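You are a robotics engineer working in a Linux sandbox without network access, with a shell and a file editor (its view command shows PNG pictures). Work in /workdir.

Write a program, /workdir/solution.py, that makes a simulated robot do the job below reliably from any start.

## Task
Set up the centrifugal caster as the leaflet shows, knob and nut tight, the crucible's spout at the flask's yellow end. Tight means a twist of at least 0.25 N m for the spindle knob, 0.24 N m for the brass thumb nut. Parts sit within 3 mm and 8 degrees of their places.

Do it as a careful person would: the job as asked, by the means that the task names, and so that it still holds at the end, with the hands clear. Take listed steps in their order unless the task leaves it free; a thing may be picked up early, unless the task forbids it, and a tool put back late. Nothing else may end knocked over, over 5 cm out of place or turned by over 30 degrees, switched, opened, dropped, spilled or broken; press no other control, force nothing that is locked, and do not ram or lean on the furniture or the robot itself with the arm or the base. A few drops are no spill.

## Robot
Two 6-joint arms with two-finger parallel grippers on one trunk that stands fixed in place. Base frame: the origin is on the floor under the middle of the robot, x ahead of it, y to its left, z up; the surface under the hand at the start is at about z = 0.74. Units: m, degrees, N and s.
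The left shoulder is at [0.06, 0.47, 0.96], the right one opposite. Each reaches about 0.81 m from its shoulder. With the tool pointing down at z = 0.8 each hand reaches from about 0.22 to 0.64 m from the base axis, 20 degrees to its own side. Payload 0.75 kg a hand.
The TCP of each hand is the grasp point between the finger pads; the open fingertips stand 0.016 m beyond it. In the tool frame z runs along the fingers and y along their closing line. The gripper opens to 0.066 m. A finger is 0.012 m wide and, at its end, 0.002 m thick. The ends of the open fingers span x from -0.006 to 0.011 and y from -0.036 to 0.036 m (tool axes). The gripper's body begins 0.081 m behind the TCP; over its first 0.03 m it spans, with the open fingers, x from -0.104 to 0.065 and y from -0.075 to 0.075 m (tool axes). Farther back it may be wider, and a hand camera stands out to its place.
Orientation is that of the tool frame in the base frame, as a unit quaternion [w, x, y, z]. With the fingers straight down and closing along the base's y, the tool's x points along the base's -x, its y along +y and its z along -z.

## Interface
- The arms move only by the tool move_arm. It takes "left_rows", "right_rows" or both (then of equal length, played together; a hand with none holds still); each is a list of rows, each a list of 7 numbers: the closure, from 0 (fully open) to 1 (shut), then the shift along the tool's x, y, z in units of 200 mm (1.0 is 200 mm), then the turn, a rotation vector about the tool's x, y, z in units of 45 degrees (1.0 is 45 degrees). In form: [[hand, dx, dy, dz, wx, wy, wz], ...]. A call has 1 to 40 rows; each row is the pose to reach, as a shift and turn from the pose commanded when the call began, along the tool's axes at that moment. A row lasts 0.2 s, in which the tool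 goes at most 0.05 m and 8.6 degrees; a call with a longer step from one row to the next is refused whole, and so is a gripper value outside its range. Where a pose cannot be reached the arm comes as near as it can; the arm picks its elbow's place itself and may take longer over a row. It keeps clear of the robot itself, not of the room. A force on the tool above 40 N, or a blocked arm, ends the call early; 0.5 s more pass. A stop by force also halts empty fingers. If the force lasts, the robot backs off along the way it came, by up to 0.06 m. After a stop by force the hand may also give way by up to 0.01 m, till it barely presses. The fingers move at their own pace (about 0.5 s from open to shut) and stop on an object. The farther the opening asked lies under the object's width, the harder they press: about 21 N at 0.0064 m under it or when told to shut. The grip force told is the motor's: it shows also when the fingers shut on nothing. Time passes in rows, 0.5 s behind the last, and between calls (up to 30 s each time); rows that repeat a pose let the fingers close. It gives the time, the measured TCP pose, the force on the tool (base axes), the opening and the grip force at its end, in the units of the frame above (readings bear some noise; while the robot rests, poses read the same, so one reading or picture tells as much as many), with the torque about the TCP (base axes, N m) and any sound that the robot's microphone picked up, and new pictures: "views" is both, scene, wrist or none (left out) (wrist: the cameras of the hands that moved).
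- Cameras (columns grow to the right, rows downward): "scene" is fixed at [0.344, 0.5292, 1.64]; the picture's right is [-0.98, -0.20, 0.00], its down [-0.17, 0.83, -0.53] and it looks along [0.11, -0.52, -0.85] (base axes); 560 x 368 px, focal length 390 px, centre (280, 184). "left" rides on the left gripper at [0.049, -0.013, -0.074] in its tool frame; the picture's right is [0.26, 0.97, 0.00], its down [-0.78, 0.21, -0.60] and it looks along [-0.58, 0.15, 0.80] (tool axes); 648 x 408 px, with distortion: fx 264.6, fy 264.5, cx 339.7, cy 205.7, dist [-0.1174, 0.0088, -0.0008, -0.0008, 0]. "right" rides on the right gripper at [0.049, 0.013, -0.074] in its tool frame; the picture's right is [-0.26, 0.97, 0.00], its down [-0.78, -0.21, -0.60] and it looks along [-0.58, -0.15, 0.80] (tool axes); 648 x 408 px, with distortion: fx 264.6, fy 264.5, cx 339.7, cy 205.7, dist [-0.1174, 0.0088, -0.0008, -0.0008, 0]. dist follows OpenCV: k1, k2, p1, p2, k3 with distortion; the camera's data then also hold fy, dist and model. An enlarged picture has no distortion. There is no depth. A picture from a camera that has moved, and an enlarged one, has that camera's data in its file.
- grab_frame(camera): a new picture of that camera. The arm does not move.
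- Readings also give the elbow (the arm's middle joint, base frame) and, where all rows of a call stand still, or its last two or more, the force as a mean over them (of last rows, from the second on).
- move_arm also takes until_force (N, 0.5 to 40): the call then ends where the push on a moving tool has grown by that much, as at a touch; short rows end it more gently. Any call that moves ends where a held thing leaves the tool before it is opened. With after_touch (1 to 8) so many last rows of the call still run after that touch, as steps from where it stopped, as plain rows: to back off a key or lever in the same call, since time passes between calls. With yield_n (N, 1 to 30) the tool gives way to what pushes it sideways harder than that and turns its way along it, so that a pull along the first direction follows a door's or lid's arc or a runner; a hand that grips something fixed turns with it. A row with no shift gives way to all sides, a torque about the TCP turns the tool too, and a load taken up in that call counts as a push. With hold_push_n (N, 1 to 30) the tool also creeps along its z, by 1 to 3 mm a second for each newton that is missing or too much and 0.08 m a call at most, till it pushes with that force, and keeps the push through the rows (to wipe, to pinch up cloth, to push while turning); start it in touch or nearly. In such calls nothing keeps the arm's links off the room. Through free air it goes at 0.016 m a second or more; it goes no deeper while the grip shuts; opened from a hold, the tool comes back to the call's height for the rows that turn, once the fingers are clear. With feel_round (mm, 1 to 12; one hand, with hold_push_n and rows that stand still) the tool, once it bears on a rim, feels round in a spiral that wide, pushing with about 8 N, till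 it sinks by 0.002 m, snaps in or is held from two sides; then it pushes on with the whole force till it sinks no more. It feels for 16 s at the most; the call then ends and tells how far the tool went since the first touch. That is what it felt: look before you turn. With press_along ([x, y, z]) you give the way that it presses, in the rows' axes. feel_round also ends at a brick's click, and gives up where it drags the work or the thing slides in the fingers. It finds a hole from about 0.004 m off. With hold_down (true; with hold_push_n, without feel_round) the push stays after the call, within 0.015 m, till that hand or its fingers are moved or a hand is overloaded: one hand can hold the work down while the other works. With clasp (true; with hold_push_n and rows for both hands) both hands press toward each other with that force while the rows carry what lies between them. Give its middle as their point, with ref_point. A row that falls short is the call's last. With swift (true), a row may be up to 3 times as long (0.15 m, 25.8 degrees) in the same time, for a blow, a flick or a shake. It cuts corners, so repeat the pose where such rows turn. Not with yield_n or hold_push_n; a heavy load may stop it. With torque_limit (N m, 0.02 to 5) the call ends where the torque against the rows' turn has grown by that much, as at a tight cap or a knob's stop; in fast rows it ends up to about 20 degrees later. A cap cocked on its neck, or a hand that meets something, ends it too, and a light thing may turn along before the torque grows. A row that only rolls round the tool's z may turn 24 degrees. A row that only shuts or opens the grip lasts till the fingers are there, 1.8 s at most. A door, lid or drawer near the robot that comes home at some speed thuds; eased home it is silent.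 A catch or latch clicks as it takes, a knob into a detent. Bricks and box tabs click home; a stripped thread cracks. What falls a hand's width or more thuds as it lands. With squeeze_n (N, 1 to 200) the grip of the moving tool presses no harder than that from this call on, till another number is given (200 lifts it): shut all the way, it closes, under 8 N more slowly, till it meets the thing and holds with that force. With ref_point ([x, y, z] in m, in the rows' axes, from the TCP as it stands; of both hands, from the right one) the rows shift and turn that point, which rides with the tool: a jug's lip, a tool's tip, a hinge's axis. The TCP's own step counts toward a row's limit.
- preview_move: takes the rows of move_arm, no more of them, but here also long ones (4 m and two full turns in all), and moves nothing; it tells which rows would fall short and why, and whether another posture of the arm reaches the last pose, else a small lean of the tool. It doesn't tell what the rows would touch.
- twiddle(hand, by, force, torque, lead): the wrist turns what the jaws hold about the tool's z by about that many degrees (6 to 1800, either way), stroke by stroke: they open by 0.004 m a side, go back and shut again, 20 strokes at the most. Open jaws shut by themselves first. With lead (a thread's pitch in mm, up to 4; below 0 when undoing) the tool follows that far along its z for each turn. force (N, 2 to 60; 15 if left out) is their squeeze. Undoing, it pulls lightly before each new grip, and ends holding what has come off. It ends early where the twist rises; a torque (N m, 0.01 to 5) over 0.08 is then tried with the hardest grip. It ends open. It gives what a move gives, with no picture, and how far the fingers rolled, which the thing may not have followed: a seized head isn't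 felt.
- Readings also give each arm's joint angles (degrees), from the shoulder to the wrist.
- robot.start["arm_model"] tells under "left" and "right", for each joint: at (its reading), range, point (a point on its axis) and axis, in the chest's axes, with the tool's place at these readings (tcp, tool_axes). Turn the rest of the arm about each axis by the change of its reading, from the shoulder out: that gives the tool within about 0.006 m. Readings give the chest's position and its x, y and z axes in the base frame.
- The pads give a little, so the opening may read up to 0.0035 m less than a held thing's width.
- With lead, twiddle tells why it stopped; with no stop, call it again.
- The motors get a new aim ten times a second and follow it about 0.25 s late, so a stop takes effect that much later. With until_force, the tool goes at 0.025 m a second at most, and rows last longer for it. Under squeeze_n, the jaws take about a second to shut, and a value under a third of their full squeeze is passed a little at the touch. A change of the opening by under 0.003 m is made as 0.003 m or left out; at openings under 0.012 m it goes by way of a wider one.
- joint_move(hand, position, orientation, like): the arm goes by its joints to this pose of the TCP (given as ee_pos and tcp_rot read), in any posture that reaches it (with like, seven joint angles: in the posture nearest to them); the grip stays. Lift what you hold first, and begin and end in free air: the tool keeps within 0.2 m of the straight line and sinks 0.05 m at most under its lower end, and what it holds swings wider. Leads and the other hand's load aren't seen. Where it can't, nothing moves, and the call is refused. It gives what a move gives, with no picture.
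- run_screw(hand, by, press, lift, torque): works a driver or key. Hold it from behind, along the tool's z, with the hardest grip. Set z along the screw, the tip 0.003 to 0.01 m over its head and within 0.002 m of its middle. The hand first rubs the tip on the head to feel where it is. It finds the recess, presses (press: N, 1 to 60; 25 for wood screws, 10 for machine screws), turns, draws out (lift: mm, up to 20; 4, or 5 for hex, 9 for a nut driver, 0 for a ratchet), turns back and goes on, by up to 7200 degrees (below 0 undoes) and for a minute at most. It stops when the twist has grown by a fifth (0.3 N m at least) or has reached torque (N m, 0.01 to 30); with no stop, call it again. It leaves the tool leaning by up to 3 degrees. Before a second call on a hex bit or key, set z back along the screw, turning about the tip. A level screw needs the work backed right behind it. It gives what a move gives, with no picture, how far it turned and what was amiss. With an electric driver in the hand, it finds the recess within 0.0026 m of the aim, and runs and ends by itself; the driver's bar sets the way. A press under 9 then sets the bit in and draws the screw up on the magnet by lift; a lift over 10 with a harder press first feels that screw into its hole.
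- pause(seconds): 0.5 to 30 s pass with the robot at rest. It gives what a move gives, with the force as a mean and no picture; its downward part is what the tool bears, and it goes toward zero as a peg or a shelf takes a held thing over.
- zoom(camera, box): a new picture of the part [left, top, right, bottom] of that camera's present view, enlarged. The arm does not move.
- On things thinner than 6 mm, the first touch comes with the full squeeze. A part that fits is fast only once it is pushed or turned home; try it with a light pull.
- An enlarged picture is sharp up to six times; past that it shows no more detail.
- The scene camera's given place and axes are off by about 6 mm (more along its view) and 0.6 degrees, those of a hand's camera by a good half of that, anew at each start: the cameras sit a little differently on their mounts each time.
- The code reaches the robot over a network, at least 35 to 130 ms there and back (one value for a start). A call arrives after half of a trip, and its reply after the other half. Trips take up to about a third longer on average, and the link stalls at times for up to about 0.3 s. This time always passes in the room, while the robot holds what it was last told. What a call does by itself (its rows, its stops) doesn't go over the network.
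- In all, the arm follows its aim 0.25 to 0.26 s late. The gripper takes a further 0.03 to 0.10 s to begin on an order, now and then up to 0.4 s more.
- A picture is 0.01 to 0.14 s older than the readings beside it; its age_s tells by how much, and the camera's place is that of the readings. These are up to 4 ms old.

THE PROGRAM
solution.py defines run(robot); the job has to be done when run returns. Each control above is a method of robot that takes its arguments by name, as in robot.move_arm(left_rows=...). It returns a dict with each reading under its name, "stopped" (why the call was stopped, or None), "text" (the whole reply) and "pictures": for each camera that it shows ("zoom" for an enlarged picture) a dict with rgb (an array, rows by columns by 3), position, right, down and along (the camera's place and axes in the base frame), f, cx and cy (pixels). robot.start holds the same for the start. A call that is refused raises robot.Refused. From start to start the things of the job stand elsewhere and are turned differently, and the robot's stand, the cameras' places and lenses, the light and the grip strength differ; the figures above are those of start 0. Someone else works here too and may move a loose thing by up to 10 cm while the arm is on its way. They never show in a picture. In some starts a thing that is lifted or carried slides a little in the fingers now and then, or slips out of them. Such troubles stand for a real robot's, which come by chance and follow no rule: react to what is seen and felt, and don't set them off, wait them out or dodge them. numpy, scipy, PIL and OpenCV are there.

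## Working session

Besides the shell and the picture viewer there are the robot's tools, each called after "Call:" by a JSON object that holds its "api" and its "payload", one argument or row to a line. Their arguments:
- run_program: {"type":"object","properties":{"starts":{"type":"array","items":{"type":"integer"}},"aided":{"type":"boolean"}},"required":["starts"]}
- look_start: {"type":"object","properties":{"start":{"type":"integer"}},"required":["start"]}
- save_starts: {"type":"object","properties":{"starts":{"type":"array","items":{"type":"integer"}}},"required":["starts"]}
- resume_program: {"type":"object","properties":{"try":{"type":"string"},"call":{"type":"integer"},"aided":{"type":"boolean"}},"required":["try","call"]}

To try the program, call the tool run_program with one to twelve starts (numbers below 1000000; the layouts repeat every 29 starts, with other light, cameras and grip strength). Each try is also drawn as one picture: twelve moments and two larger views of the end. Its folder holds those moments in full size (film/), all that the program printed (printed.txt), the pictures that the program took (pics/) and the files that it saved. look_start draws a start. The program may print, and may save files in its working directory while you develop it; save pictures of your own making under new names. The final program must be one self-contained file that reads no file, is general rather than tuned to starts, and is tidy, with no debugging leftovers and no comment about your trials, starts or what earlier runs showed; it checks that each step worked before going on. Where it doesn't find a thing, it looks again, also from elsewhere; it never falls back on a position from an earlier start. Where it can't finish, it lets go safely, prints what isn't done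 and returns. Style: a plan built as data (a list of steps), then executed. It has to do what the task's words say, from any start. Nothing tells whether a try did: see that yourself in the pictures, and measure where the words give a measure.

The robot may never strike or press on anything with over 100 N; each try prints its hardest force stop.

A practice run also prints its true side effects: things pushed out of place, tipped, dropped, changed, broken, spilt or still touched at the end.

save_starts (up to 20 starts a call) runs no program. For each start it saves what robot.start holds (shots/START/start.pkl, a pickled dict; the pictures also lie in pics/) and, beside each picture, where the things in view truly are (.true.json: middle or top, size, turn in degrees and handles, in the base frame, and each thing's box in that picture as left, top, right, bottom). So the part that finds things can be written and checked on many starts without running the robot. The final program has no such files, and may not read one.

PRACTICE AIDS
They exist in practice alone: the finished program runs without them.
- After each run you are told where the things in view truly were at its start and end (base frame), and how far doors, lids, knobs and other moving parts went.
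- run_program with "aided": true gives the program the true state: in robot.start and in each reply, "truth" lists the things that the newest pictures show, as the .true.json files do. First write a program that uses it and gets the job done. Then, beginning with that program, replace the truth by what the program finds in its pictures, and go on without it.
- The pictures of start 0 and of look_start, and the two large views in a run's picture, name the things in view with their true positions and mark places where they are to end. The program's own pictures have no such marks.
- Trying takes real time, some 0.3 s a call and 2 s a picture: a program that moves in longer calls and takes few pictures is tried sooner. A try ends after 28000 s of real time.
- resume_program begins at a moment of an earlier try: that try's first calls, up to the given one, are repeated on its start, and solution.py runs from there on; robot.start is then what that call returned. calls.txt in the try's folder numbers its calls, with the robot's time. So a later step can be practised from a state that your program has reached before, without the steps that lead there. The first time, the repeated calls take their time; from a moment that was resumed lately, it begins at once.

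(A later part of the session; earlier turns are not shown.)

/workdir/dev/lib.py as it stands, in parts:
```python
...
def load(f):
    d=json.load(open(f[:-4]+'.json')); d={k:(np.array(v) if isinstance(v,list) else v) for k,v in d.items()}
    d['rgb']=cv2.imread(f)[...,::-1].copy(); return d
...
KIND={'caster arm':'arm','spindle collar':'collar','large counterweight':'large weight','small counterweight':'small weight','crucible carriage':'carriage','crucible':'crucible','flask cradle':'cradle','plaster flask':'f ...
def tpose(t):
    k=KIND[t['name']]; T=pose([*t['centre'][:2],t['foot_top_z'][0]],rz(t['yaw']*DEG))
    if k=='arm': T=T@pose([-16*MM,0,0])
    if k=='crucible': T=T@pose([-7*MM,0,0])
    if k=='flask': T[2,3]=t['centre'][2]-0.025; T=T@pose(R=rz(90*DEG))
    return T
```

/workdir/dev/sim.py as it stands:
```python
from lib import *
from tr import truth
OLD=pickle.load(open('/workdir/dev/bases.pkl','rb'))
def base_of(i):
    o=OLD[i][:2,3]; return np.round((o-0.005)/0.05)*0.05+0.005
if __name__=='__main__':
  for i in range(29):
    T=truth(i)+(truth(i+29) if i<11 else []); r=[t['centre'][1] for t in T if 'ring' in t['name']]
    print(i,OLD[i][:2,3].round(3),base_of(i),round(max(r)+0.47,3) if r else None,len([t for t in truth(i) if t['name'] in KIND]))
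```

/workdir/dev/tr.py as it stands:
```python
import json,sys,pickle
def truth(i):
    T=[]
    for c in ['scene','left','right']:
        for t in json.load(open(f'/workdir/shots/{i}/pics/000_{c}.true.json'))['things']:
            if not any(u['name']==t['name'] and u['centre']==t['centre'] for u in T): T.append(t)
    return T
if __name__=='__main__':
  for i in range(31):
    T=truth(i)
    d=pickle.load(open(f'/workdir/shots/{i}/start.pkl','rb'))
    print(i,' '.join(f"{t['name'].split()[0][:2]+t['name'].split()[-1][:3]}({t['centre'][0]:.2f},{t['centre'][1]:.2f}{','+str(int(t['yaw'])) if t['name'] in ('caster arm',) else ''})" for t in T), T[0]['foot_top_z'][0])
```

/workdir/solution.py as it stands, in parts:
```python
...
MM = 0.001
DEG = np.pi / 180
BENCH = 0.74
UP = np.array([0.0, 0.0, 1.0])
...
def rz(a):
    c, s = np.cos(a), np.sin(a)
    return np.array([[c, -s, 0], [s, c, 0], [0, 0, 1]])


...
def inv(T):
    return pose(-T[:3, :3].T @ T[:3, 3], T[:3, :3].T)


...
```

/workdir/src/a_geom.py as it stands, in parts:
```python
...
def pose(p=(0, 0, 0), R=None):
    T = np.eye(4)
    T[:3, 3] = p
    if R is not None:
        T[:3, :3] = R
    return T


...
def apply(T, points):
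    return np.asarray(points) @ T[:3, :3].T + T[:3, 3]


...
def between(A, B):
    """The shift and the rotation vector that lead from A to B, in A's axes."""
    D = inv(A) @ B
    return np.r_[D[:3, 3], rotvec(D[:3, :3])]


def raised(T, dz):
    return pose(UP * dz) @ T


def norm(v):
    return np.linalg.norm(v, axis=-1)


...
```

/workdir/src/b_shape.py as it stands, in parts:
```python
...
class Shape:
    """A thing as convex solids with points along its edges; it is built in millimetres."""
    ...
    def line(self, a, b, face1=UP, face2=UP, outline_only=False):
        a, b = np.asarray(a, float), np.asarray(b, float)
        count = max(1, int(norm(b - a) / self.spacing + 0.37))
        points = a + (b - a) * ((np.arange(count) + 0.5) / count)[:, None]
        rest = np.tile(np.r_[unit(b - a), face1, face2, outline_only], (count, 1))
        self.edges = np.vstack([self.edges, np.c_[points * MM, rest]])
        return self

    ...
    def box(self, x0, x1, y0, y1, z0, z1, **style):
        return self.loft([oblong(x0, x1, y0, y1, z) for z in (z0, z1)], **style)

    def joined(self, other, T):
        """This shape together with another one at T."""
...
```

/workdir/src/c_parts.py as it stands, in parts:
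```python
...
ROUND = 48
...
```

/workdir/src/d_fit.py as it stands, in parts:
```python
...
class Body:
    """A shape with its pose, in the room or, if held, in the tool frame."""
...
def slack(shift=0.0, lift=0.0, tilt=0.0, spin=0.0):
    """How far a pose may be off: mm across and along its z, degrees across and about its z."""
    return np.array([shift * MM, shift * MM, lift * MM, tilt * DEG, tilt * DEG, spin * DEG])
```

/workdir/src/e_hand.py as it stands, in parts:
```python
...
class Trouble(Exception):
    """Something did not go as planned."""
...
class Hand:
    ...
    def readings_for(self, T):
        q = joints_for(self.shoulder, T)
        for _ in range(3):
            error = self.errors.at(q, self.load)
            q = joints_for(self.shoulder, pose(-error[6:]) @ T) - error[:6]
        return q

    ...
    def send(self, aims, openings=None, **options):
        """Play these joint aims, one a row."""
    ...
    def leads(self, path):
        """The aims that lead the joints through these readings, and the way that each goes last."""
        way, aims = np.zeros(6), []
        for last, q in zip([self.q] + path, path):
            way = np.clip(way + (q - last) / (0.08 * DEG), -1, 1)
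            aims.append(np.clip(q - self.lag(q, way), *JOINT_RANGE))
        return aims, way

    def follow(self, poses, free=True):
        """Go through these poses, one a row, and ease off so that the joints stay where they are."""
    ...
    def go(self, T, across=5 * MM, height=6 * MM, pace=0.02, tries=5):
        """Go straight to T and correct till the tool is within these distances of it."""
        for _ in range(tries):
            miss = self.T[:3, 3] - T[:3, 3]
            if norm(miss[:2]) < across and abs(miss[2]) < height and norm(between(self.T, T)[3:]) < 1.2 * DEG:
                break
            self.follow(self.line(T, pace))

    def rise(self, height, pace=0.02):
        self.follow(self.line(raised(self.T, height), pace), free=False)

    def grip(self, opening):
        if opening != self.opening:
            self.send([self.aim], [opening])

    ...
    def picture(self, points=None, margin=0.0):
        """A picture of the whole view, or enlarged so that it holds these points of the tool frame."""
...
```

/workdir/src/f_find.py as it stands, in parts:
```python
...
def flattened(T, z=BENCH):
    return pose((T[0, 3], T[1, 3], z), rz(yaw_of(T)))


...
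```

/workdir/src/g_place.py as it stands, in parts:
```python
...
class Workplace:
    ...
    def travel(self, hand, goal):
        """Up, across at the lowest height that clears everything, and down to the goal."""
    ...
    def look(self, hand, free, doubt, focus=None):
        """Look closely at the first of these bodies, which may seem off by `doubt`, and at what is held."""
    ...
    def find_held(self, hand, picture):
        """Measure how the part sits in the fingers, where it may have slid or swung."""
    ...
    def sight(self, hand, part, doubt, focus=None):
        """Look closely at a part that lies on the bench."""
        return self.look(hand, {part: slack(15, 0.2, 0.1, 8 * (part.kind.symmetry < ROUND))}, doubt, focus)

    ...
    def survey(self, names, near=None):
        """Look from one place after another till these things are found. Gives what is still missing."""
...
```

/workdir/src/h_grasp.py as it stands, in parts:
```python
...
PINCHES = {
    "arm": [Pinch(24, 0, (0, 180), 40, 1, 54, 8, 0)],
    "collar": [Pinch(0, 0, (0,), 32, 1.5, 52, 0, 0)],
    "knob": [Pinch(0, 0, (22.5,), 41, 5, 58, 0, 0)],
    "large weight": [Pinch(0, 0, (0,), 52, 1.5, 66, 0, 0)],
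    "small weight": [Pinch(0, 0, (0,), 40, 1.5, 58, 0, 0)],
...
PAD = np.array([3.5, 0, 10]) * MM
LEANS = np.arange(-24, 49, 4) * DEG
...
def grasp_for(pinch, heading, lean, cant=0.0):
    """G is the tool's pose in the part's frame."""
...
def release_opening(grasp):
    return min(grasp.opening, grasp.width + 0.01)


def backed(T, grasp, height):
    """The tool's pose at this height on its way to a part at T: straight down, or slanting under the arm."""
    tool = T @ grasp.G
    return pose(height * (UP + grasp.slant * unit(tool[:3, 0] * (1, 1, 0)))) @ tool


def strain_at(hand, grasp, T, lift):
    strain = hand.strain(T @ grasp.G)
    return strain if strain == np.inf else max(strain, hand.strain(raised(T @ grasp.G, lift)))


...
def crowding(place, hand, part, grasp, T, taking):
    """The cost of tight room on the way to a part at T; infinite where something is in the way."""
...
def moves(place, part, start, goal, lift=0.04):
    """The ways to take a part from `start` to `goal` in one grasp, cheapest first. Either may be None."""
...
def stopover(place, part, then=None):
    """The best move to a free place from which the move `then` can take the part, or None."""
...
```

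```bash
cd /workdir && cat > src/i_skills.py <<'EOF'
# ------------------------------------------------------------------ the skills

PITCH = 1.5 * MM
PLAY = slack(0.4, 0.2, 0.1, 1.5)
JOINT_DRAG = 0.15


class Fitter(Workplace):
    """Takes parts from the bench and puts them on the caster."""

    # -------------------------------------------------------------- taking and letting go

    def approach(self, hand, part, grasp):
        hand.grip(grasp.opening)
        self.travel(hand, backed(part.T, grasp, 0.06))
        for height, near, doubt in ((60, 15, 15), (24, 4, 5), (4, 3, 3)):
            hand.go(backed(part.T, grasp, height * MM), near * MM, near * MM, 0.01)
            if not self.sight(hand, part, doubt * MM):
                raise Trouble(f"the {part.name} is not where it was")
        hand.go(part.T @ grasp.G, 1.5 * MM, 1.2 * MM, 3 * MM)
        if norm(between(hand.T, part.T @ grasp.G)[:3]) > 4 * MM:
            raise Trouble(f"the fingers do not get to the {part.name}")

    def take(self, part, move):
        hand, grasp = move.hand, move.grasp
        self.approach(hand, part, grasp)
        hand.grip(0.0)
        if abs(hand.gap + 1 * MM - grasp.width) > 3 * MM:
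            raise Trouble(f"the fingers missed the {part.name}")
        away, middle = backed(part.T, grasp, 0.04 if grasp.slant else 0.02), apply(inv(hand.T) @ part.T @ grasp.G, PAD)
        part.T, part.held = pose((0, -middle[1], 0)) @ inv(hand.T) @ part.T, True
        hand.held, hand.grasp, hand.load = part, grasp, part.kind.mass
        hand.follow(hand.line(away, 8 * MM), free=False)
        near = apply(part.T, part.shape.skin)
        self.find_held(hand, hand.picture(near[norm(near) < 0.1], 8 * MM))

    def let_go(self, hand):
        part, T = hand.held, hand.T
        hand.grip(release_opening(hand.grasp))
        part.T, part.held = T @ part.T, False
        hand.held, hand.load = None, 0.0

    def shift(self, part, move):
        """Take a part to another place on the bench."""
        hand = move.hand
        self.take(part, move)
        self.travel(hand, raised(move.goal, 0.02) @ inv(part.T))
        hand.follow(hand.line(raised(move.goal, -2 * MM) @ inv(part.T), 4 * MM), free=False)
        self.let_go(hand)
        part.T = flattened(part.T, move.goal[2, 3])
        hand.rise(0.04, 0.01)

    # -------------------------------------------------------------- putting parts on the caster

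    def anchors(self, anchor):
        free = {anchor: None, self.base: slack()}
        return {**free, self.rotor: PLAY} if self.rotor else free

    def look_at_seat(self, hand, anchor, seat, doubt):
        skin = apply(anchor.T, anchor.shape.skin)
        focus = skin[norm(skin - apply(anchor.T, seat[:3, 3])) < 0.07]
        if not self.look(hand, self.anchors(anchor), doubt, focus):
            raise Trouble(f"the caster's {anchor.name} does not show as it should")

    def hover(self, hand, anchor, seat, entry):
        """Bring the held part right over its seat, a little above where it enters."""
        def tool(height):
            return raised(anchor.T @ seat, entry + height * MM) @ inv(hand.held.T)

        if norm(between(hand.T, tool(14))[:3]) > 0.02:
            self.travel(hand, tool(32))
            self.look_at_seat(hand, anchor, seat, 0.012)
        for height, near, doubt in ((14, 2, 4), (6, 0.8, 2)):
            hand.go(tool(height), near * MM, 2.5 * MM, 8 * MM)
            self.look_at_seat(hand, anchor, seat, doubt * MM)
        hand.go(tool(5), 0.8 * MM, 3 * MM, 3 * MM)

    def lower(self, hand, anchor, seat, height):
        """Lower the held part to this height over its seat, feeling round where it is stopped."""
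        part, goal = hand.held, raised(anchor.T @ seat, height)
        for radius in (0, 1.2 * MM, 2.5 * MM):
            spin = 0.015 * radius / MM * (part.kind.symmetry < 3)
            poses = [goal @ pose(rz(a)[:, 0] * radius, rz(spin * np.sin(2 * a))) @ inv(part.T)
                     for a in np.linspace(0, 2 * np.pi, 13)] + [goal @ inv(part.T)]
            hand.follow(poses if radius else hand.line(poses[-1], 2.5 * MM), free=False)
            if (hand.T @ part.T)[2, 3] < goal[2, 3] + 5.5 * MM:
                return True
        return False

    def mount(self, hand, anchor, seat, entry):
        """Put the held part on its seat and let go."""
        part = hand.held
        for _ in range(4):
            self.hover(hand, anchor, seat, entry)
            for height in [entry - 0.01] * (entry > 0.015) + [-2 * MM]:
                went = self.lower(hand, anchor, seat, height)
                self.look_at_seat(hand, anchor, seat, 2 * MM)
                miss = between(anchor.T @ seat, hand.T @ part.T)
                if not went or miss[2] > height + 6 * MM or norm(miss[:2]) > 2.5 * MM:
                    break
            else:
                self.let_go(hand)
                hand.rise(0.025, 6 * MM)
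                return
            hand.rise(entry + 0.014 - miss[2], 6 * MM)
        raise Trouble(f"the {part.name} does not go on")

    def inspect(self, hand, part, anchor, seat):
        """Measure a part on the caster. Gives how far it is from its seat."""
        self.look_at_seat(hand, anchor, seat, 4 * MM)
        part.T = anchor.T @ seat
        if not self.look(hand, {part: slack(2, 3, 2, 6 * (part.kind.symmetry < ROUND)), **self.anchors(anchor)}, 3 * MM):
            raise Trouble(f"the {part.name} does not show on its seat")
        return between(anchor.T @ seat, part.T)

    # -------------------------------------------------------------- turning a thread

    def stroke_for(self, part):
        """The hand, the grasp and the arc round the part's axis for the longest easy stroke."""
        best, yaws = (0.0, None, None, None), np.arange(-24, 24) * 7.5 * DEG
        for hand, lean in product(self.hands, LEANS[LEANS > 0]):
            grasp = grasp_for(PINCHES[part.name][0], 0.0, lean)
            poses = [pose(part.T[:3, 3], rz(yaw)) for yaw in yaws]
            arc = []
            for yaw, T in zip(yaws, poses):
                easy = strain_at(hand, grasp, T, 0.04) < 3 and \
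                    crowding(self, hand, part, grasp, raised(T, -9 * MM), False) < 2.5
                arc = (arc + [yaw])[-17:] if easy else []
                worth = len(arc) - 2 * grasp.cost
                if len(arc) > 3 and (worth > best[0] or not best[1]):
                    best = worth, hand, grasp, (arc[-1], arc[0])
        if not best[1]:
            raise Trouble(f"no hand can turn the {part.name}")
        return best[1:]

    def swing(self, hand, part, grasp, first, last):
        """Take the hand round the part's axis. Gives the twist against it at the end."""
        yaws = np.linspace(first, last, int(abs(last - first) / (7.6 * DEG)) + 2)[1:]
        aims, _ = hand.leads([hand.readings_for(pose(part.T[:3, 3], rz(yaw)) @ grasp.G) for yaw in yaws])
        hand.send(aims + aims[-1:] * 2)
        return hand.reply[hand.side + "_ft_torque"][2]

    def screw(self, part, anchor, seat, twist):
        """Turn a knob or nut down its thread, stroke by stroke, till it takes more than this twist."""
        hand, grasp, (first, last) = self.stroke_for(part)
        self.approach(hand, part, grasp._replace(G=inv(part.T) @ pose(part.T[:3, 3], rz(first)) @ grasp.G))
        most, idle = 0.0, 0.0
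        for _ in range(int(10 * 2 * np.pi / (first - last))):
            self.look(hand, {part: slack(0.3, 2, 0.1, 15), **self.anchors(anchor)}, 3 * MM)
            left = between(anchor.T @ seat, part.T)[2]
            hand.grip(0.0)
            if abs(hand.gap + 1 * MM - grasp.width) > 3 * MM:
                raise Trouble(f"the fingers missed the {part.name}")
            marks = np.linspace(first, last, 2 if left > 1 * MM else round((first - last) / (5 * DEG)) + 1)
            for here, yaw in zip(marks, marks[1:]):
                felt = self.swing(hand, part, grasp, here, yaw) - JOINT_DRAG
                most = max(most, felt) if left < 1.5 * MM else 0.0
                if most > 2 * twist:
                    break
            hand.grip(grasp.opening)
            idle += (first - last) * (most > twist)
            if most > 2 * twist or idle > 1.2 * (first - last):
                hand.rise(0.025, 6 * MM)
                return hand
            part.T = part.T @ pose(UP * PITCH * (yaw - first) / (2 * np.pi), rz(yaw - first))
            self.swing(hand, part, grasp, yaw, first)
            hand.go(pose(part.T[:3, 3], rz(first)) @ grasp.G, 2 * MM, 2 * MM, 3 * MM)
        raise Trouble(f"the {part.name} does not get tight")


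EOF
cat > src/j_plan.py <<'EOF'
# ------------------------------------------------------------------ the plan

# seat: the part's place on the base or the arm; entry: how far over it the part meets its pin or rim;
# thread: how far over it the part is left, to be screwed down. All in mm; the twist is in N m.
Fit = namedtuple("Fit", "part on seat entry thread", defaults=[0])
Tighten = namedtuple("Tighten", "part on seat twist")
PLAN = [
    Fit("arm", "base", (0, 0, 62), 38),
    Fit("collar", "base", (0, 0, 74), 26),
    Fit("knob", "base", (0, 0, 84), 16, 9),
    Tighten("knob", "base", (0, 0, 84), 0.25),
    Fit("large weight", "arm", (-120, 0, 12), 52.5),
    Fit("large weight", "arm", (-120, 0, 24), 40.5),
    Fit("small weight", "arm", (-120, 0, 36), 28.5),
    Fit("nut", "arm", (-120, 0, 48), 16.5, 9),
    Tighten("nut", "arm", (-120, 0, 48), 0.24),
    Fit("cradle", "arm", (142, 0, 12), 7),
    Fit("carriage", "arm", (68, 0, 12), 7),
    Fit("crucible", "arm", (68, 0, 20), 8),
    Fit("flask", "arm", (142, 0, 20.7), 25),
]


class Job(Fitter):
    def anchor_of(self, task):
        return self.base if task.on == "base" else self.rotor

    def part_for(self, task):
        """A loose part of the kind that the step needs; it is searched for if none is known."""
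        if not any(part.name == task.part for part in self.loose) and self.survey([task.part], self.last_seen):
            raise Trouble(f"no {task.part} is to be seen")
        return next(part for part in self.loose if part.name == task.part)

    def ready_move(self, part, goal, lift):
        """The move that takes the part to its goal, after laying it down elsewhere if that helps."""
        ideal = next(moves(self, part, None, goal, lift), None)
        for tolerance in (3, 6, np.inf) if ideal else ():
            direct = next(moves(self, part, part.T, goal, lift), None)
            if direct and direct.cost < ideal.cost + tolerance:
                return direct
            detour = stopover(self, part, ideal)
            if direct and not detour:
                return direct
            detour = detour or stopover(self, part)
            if detour:
                self.shift(part, detour)
        raise Trouble(f"no grasp takes the {part.name} to its place")

    def attach(self, part):
        """Count a part as one with the arm from now on."""
        self.loose.remove(part)
        if self.rotor:
            self.rotor.shape = self.rotor.shape.joined(part.shape, inv(self.rotor.T) @ part.T)
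        else:
            self.rotor = part

    def fit(self, task):
        anchor, part = self.anchor_of(task), self.part_for(task)
        seat, entry = raised(pose(np.array(task.seat) * MM), task.thread * MM), (task.entry - task.thread) * MM
        move = self.ready_move(part, anchor.T @ seat, entry + 0.032)
        seat = inv(anchor.T) @ move.goal
        self.take(part, move)
        self.mount(move.hand, anchor, seat, entry)
        miss = self.inspect(move.hand, part, anchor, seat)
        if norm(miss[:3]) > 2.5 * MM or norm(miss[3:]) > 6 * DEG:
            raise Trouble(f"the {part.name} does not sit right")
        if not task.thread:
            self.attach(part)

    def tighten(self, task):
        anchor, part, seat = self.anchor_of(task), self.part_for(task), pose(np.array(task.seat) * MM)
        hand = self.screw(part, anchor, seat, task.twist)
        self.attach(part)
EOF
cat >> dev/sim.py <<'EOF'
BASES={i:base_of(i) for i in range(29)}; BASES.update({10:(.605,.055),19:(.605,.005),20:(.555,.055),21:(.505,-.095)})
def fake(i,base=None):
    st=pickle.load(open(f'/workdir/shots/{i}/start.pkl','rb')); P=Job(NS(start=st))
    P.base=Body('base',pose((*(BASES[i] if base is None else base),BENCH),rz(-90*DEG)))
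    P.loose=[Body(KIND[t['name']],tpose(t)) for t in truth(i) if t['name'] in KIND]
    if i==13: P.loose.append(Body('collar',pose((0.4,0.2,BENCH))))
    f=[b for b in P.loose if b.name=='flask'][0]; P.rest=Body('rest',flattened(f.T),shape=Shape(8).box(-35, 35, -36, 36, 0, 12))
    return P
def gs(m):
    G=m.goal@m.grasp.G; z=G[:3,2]; y=G[:3,1]
    return f"{m.hand.side[0]}{m.cost:.1f} w{m.grasp.width*1e3:.0f} l{np.arcsin(-G[2,0])/DEG:.0f}"+(f" c{np.arcsin(y[2])/DEG:.0f}" if abs(y[2])>.02 else '')+(f" s{m.grasp.slant}" if m.grasp.slant else '')
EOF
sed -i 's/^if __name__==.__main__.:/if 0:/' dev/sim.py
cat > dev/t20.py <<'EOF'
from sim import *
for i in map(int,sys.argv[1:]):
    P=fake(i); out=[]; t0=time.time()
    def shift(part,m): out.append(f"<shift {part.name} {gs(m)} to {m.goal[:2,3].round(2)}>"); part.T=m.goal
    P.shift=shift
    for task in PLAN:
        if not isinstance(task,Fit): continue
        part=P.part_for(task); goal=P.anchor_of(task).T@pose(np.array(task.seat)*MM)
        try:
            m=P.ready_move(part,raised(goal,task.thread*MM),(task.entry-task.thread+32)*MM)
            if m.cost>2.5 or m.grasp.slant: out.append(f"{task.part} {gs(m)};")
        except Trouble as e: out.append(f"**{task.part} {'no ideal' if not next(moves(P,part,None,goal),None) else 'no pick'}**")
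        if task.thread:
            part.T=raised(goal,0.009)
            try: h,g,(a,b)=P.stroke_for(part); out.append(f"[{h.side[0]} l{np.arcsin(-g.G[2,0])/DEG:.0f} {(a-b)/DEG:.0f}]")
            except Trouble: out.append('**stroke**')
        part.T=goal; P.attach(part)
    print(i,np.round(BASES[i],3),*out,f'{time.time()-t0:.0f}s',flush=True)
EOF
cd dev; export OMP_NUM_THREADS=1 OPENBLAS_NUM_THREADS=1; (python3 t20.py $(seq 0 2 28) > o1.txt 2>&1 &  python3 t20.py $(seq 1 2 28) > o2.txt 2>&1; wait); cat o1.txt o2.txt | sort -n
```

```text
Still running in the background as job /tmp/bash_jobs.1000/6f4bb76e54e1 (pid 3481).
```

```bash
cd /workdir/dev; cat o1.txt o2.txt | sort -n
```

```text
0 [0.555 0.055] arm l4.4 w40 l44; [l l40 112] [l l8 120] carriage r3.9 w4 l36; crucible r2.9 w56 l32; **flask no pick** 42s
1 [ 0.505 -0.095] collar r2.8 w32 l40 s0.6; <shift knob l0.1 w41 l4 to [ 0.3 -0. ]> [r l8 120] **large weight no pick** [l l36 120] **cradle no pick** <shift carriage r0.7 w4 l20 s0.6 to [ 0.36 -0.13]> 61s
2 [0.505 0.005] [l l40 113] small weight l2.3 w40 l36 s0.6; [l l8 120] <shift flask r4.2 w50 l12 to [ 0.52 -0.3 ]> 19s
3 [0.555 0.005] arm r4.6 w40 l40 c-4; [l l40 82] **large weight no pick** [l l20 120] carriage r4.8 w4 l40 s0.6; <shift flask r4.2 w50 l-12 to [ 0.4  -0.08]> 27s
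4 [0.455 0.005] <shift arm l0.3 w40 l12 c-8 to [ 0.28 -0.  ]> [l l20 120] large weight l1.6 w52 l20 s0.6; [l l8 120] 17s
5 [0.455 0.005] arm r2.7 w40 l16 c4; [l l20 120] [l l8 120] <shift cradle r1.1 w40 l28 to [ 0.32 -0.  ]> 15s
6 [0.455 0.055] **arm no pick** [l l8 120] [l l8 120] **cradle no pick** 38s
7 [0.505 0.105] [l l8 120] [l l8 120] crucible r2.7 w56 l36; <shift flask r4.9 w50 l28 to [ 0.52 -0.2 ]> 20s
8 [0.505 0.055] [l l20 120] <shift large weight l1.5 w52 l44 s1.4 to [0.42 0.2 ]> <shift small weight r1.4 w40 l48 s1.4 to [ 0.36 -0.03]> [l l8 120] <shift flask r4.3 w50 l-4 to [ 0.48 -0.25]> 40s
9 [0.555 0.005] arm r4.5 w40 l40 c-4; [l l40 82] large weight l1.1 w52 l24 s0.6; **small weight no pick** [l l20 120] **carriage no pick** <shift flask r4.6 w50 l16 to [ 0.5 -0.3]> 57s
10 [0.605 0.055] **arm no ideal** [l l40 75] <shift small weight l1.2 w40 l44 s0.6 to [0.64 0.27]> [l l28 120] cradle r6.7 w56 l32 c-8; carriage r5.9 w4 l48; <shift crucible r1.4 w38 l8 to [ 0.42 -0.28]> crucible r3.5 w56 l44; <shift flask r4.6 w50 l8 to [ 0.44 -0.23]> flask r5.1 w50 l48 c-4; 14s
11 [0.555 0.005] <shift arm l2.5 w40 l16 to [ 0.28 -0.13]> arm r3.8 w40 l44 c-4; [l l40 82] [l l20 120] 6s
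12 [0.505 0.055] [l l20 120] **small weight no pick** [l l8 120] **carriage no pick** <shift flask r4.3 w50 l4 to [ 0.54 -0.23]> 70s
13 [0.505 0.055] [l l20 120] [l l8 120] <shift cradle r1.3 w40 l28 to [ 0.4  -0.08]> **carriage no pick** 40s
14 [ 0.505 -0.045] [r l24 120] **large weight no pick** small weight r2.5 w40 l44; [l l16 120] carriage r2.6 w4 l24; 45s
15 [ 0.505 -0.045] [r l24 120] large weight l2.2 w52 l28 s0.6; **small weight no pick** [l l16 120] 31s
16 [ 0.455 -0.095] collar l2.8 w32 l32; [r l8 120] <shift large weight l1.2 w52 l40 s0.6 to [ 0.32 -0.03]> **small weight no pick** [l l16 120] **cradle no pick** 85s
17 [0.555 0.055] <shift arm l1.5 w40 l4 to [0.28 0.07]> arm l3.4 w40 l40 c4; **collar no pick** [l l40 112] [l l8 120] **cradle no pick** carriage r4.1 w4 l32; crucible r2.5 w56 l36; <shift flask r1.5 w50 l4 to [ 0.55 -0.25]> 57s
18 [0.455 0.005] <shift collar l1.2 w32 l40 s0.6 to [ 0.32 -0.1 ]> [l l20 120] [l l8 120] 23s
19 [0.605 0.005] **arm no ideal** collar l2.8 w32 l44; knob l3.3 w41 l48; [l l48 52] small weight l3.3 w40 l44 s0.6; [l l40 112] cradle r2.9 w56 l32 c-4; carriage r3.5 w4 l36; crucible r2.7 w56 l36; <shift flask r4.9 w50 l20 to [ 0.42 -0.23]> flask r3.7 w50 l40 c-4; 9s
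20 [0.555 0.055] arm l4.3 w40 l36 c4; [l l40 112] <shift small weight l1.2 w40 l44 s0.6 to [0.54 0.27]> [l l8 120] cradle r2.6 w56 l32; **carriage no pick** crucible r2.6 w56 l36; <shift flask r5.1 w50 l20 to [ 0.54 -0.25]> 56s
21 [ 0.505 -0.095] <shift knob l0.0 w41 l8 to [0.3  0.07]> [r l8 120] small weight l2.5 w40 l36 s0.6; [l l36 120] 11s
22 [ 0.455 -0.045] <shift arm l0.9 w40 l20 c4 to [ 0.28 -0.  ]> collar l2.4 w32 l36 s0.6; [r l8 120] [l l8 120] 14s
23 [ 0.555 -0.045] arm r2.7 w40 l32; collar l3.3 w32 l40; knob l3.6 w41 l48; [r l44 112] [l l40 120] cradle r2.5 w56 l16 c-4 s0.6; **carriage no pick** 42s
24 [ 0.505 -0.095] <shift knob l0.2 w41 l8 to [0.28 0.07]> [r l8 120] **small weight no pick** [l l36 120] 28s
25 [0.505 0.055] [l l20 120] large weight l2.4 w52 l32 s0.6; [l l8 120] **cradle no pick** carriage r2.9 w4 l28; <shift flask r4.6 w50 l20 to [ 0.52 -0.25]> 44s
26 [0.555 0.055] arm l3.9 w40 l36 c4; [l l40 112] [l l8 120] cradle r2.8 w56 l44; carriage r4.2 w4 l32; crucible r2.6 w56 l32; **flask no pick** 38s
27 [0.555 0.055] arm l3.7 w40 l36 c4; [l l40 112] <shift large weight l1.3 w52 l40 s0.6 to [0.58 0.27]> [l l8 120] **carriage no pick** crucible r2.9 w56 l36; <shift flask r4.8 w50 l24 to [ 0.54 -0.25]> 48s
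```

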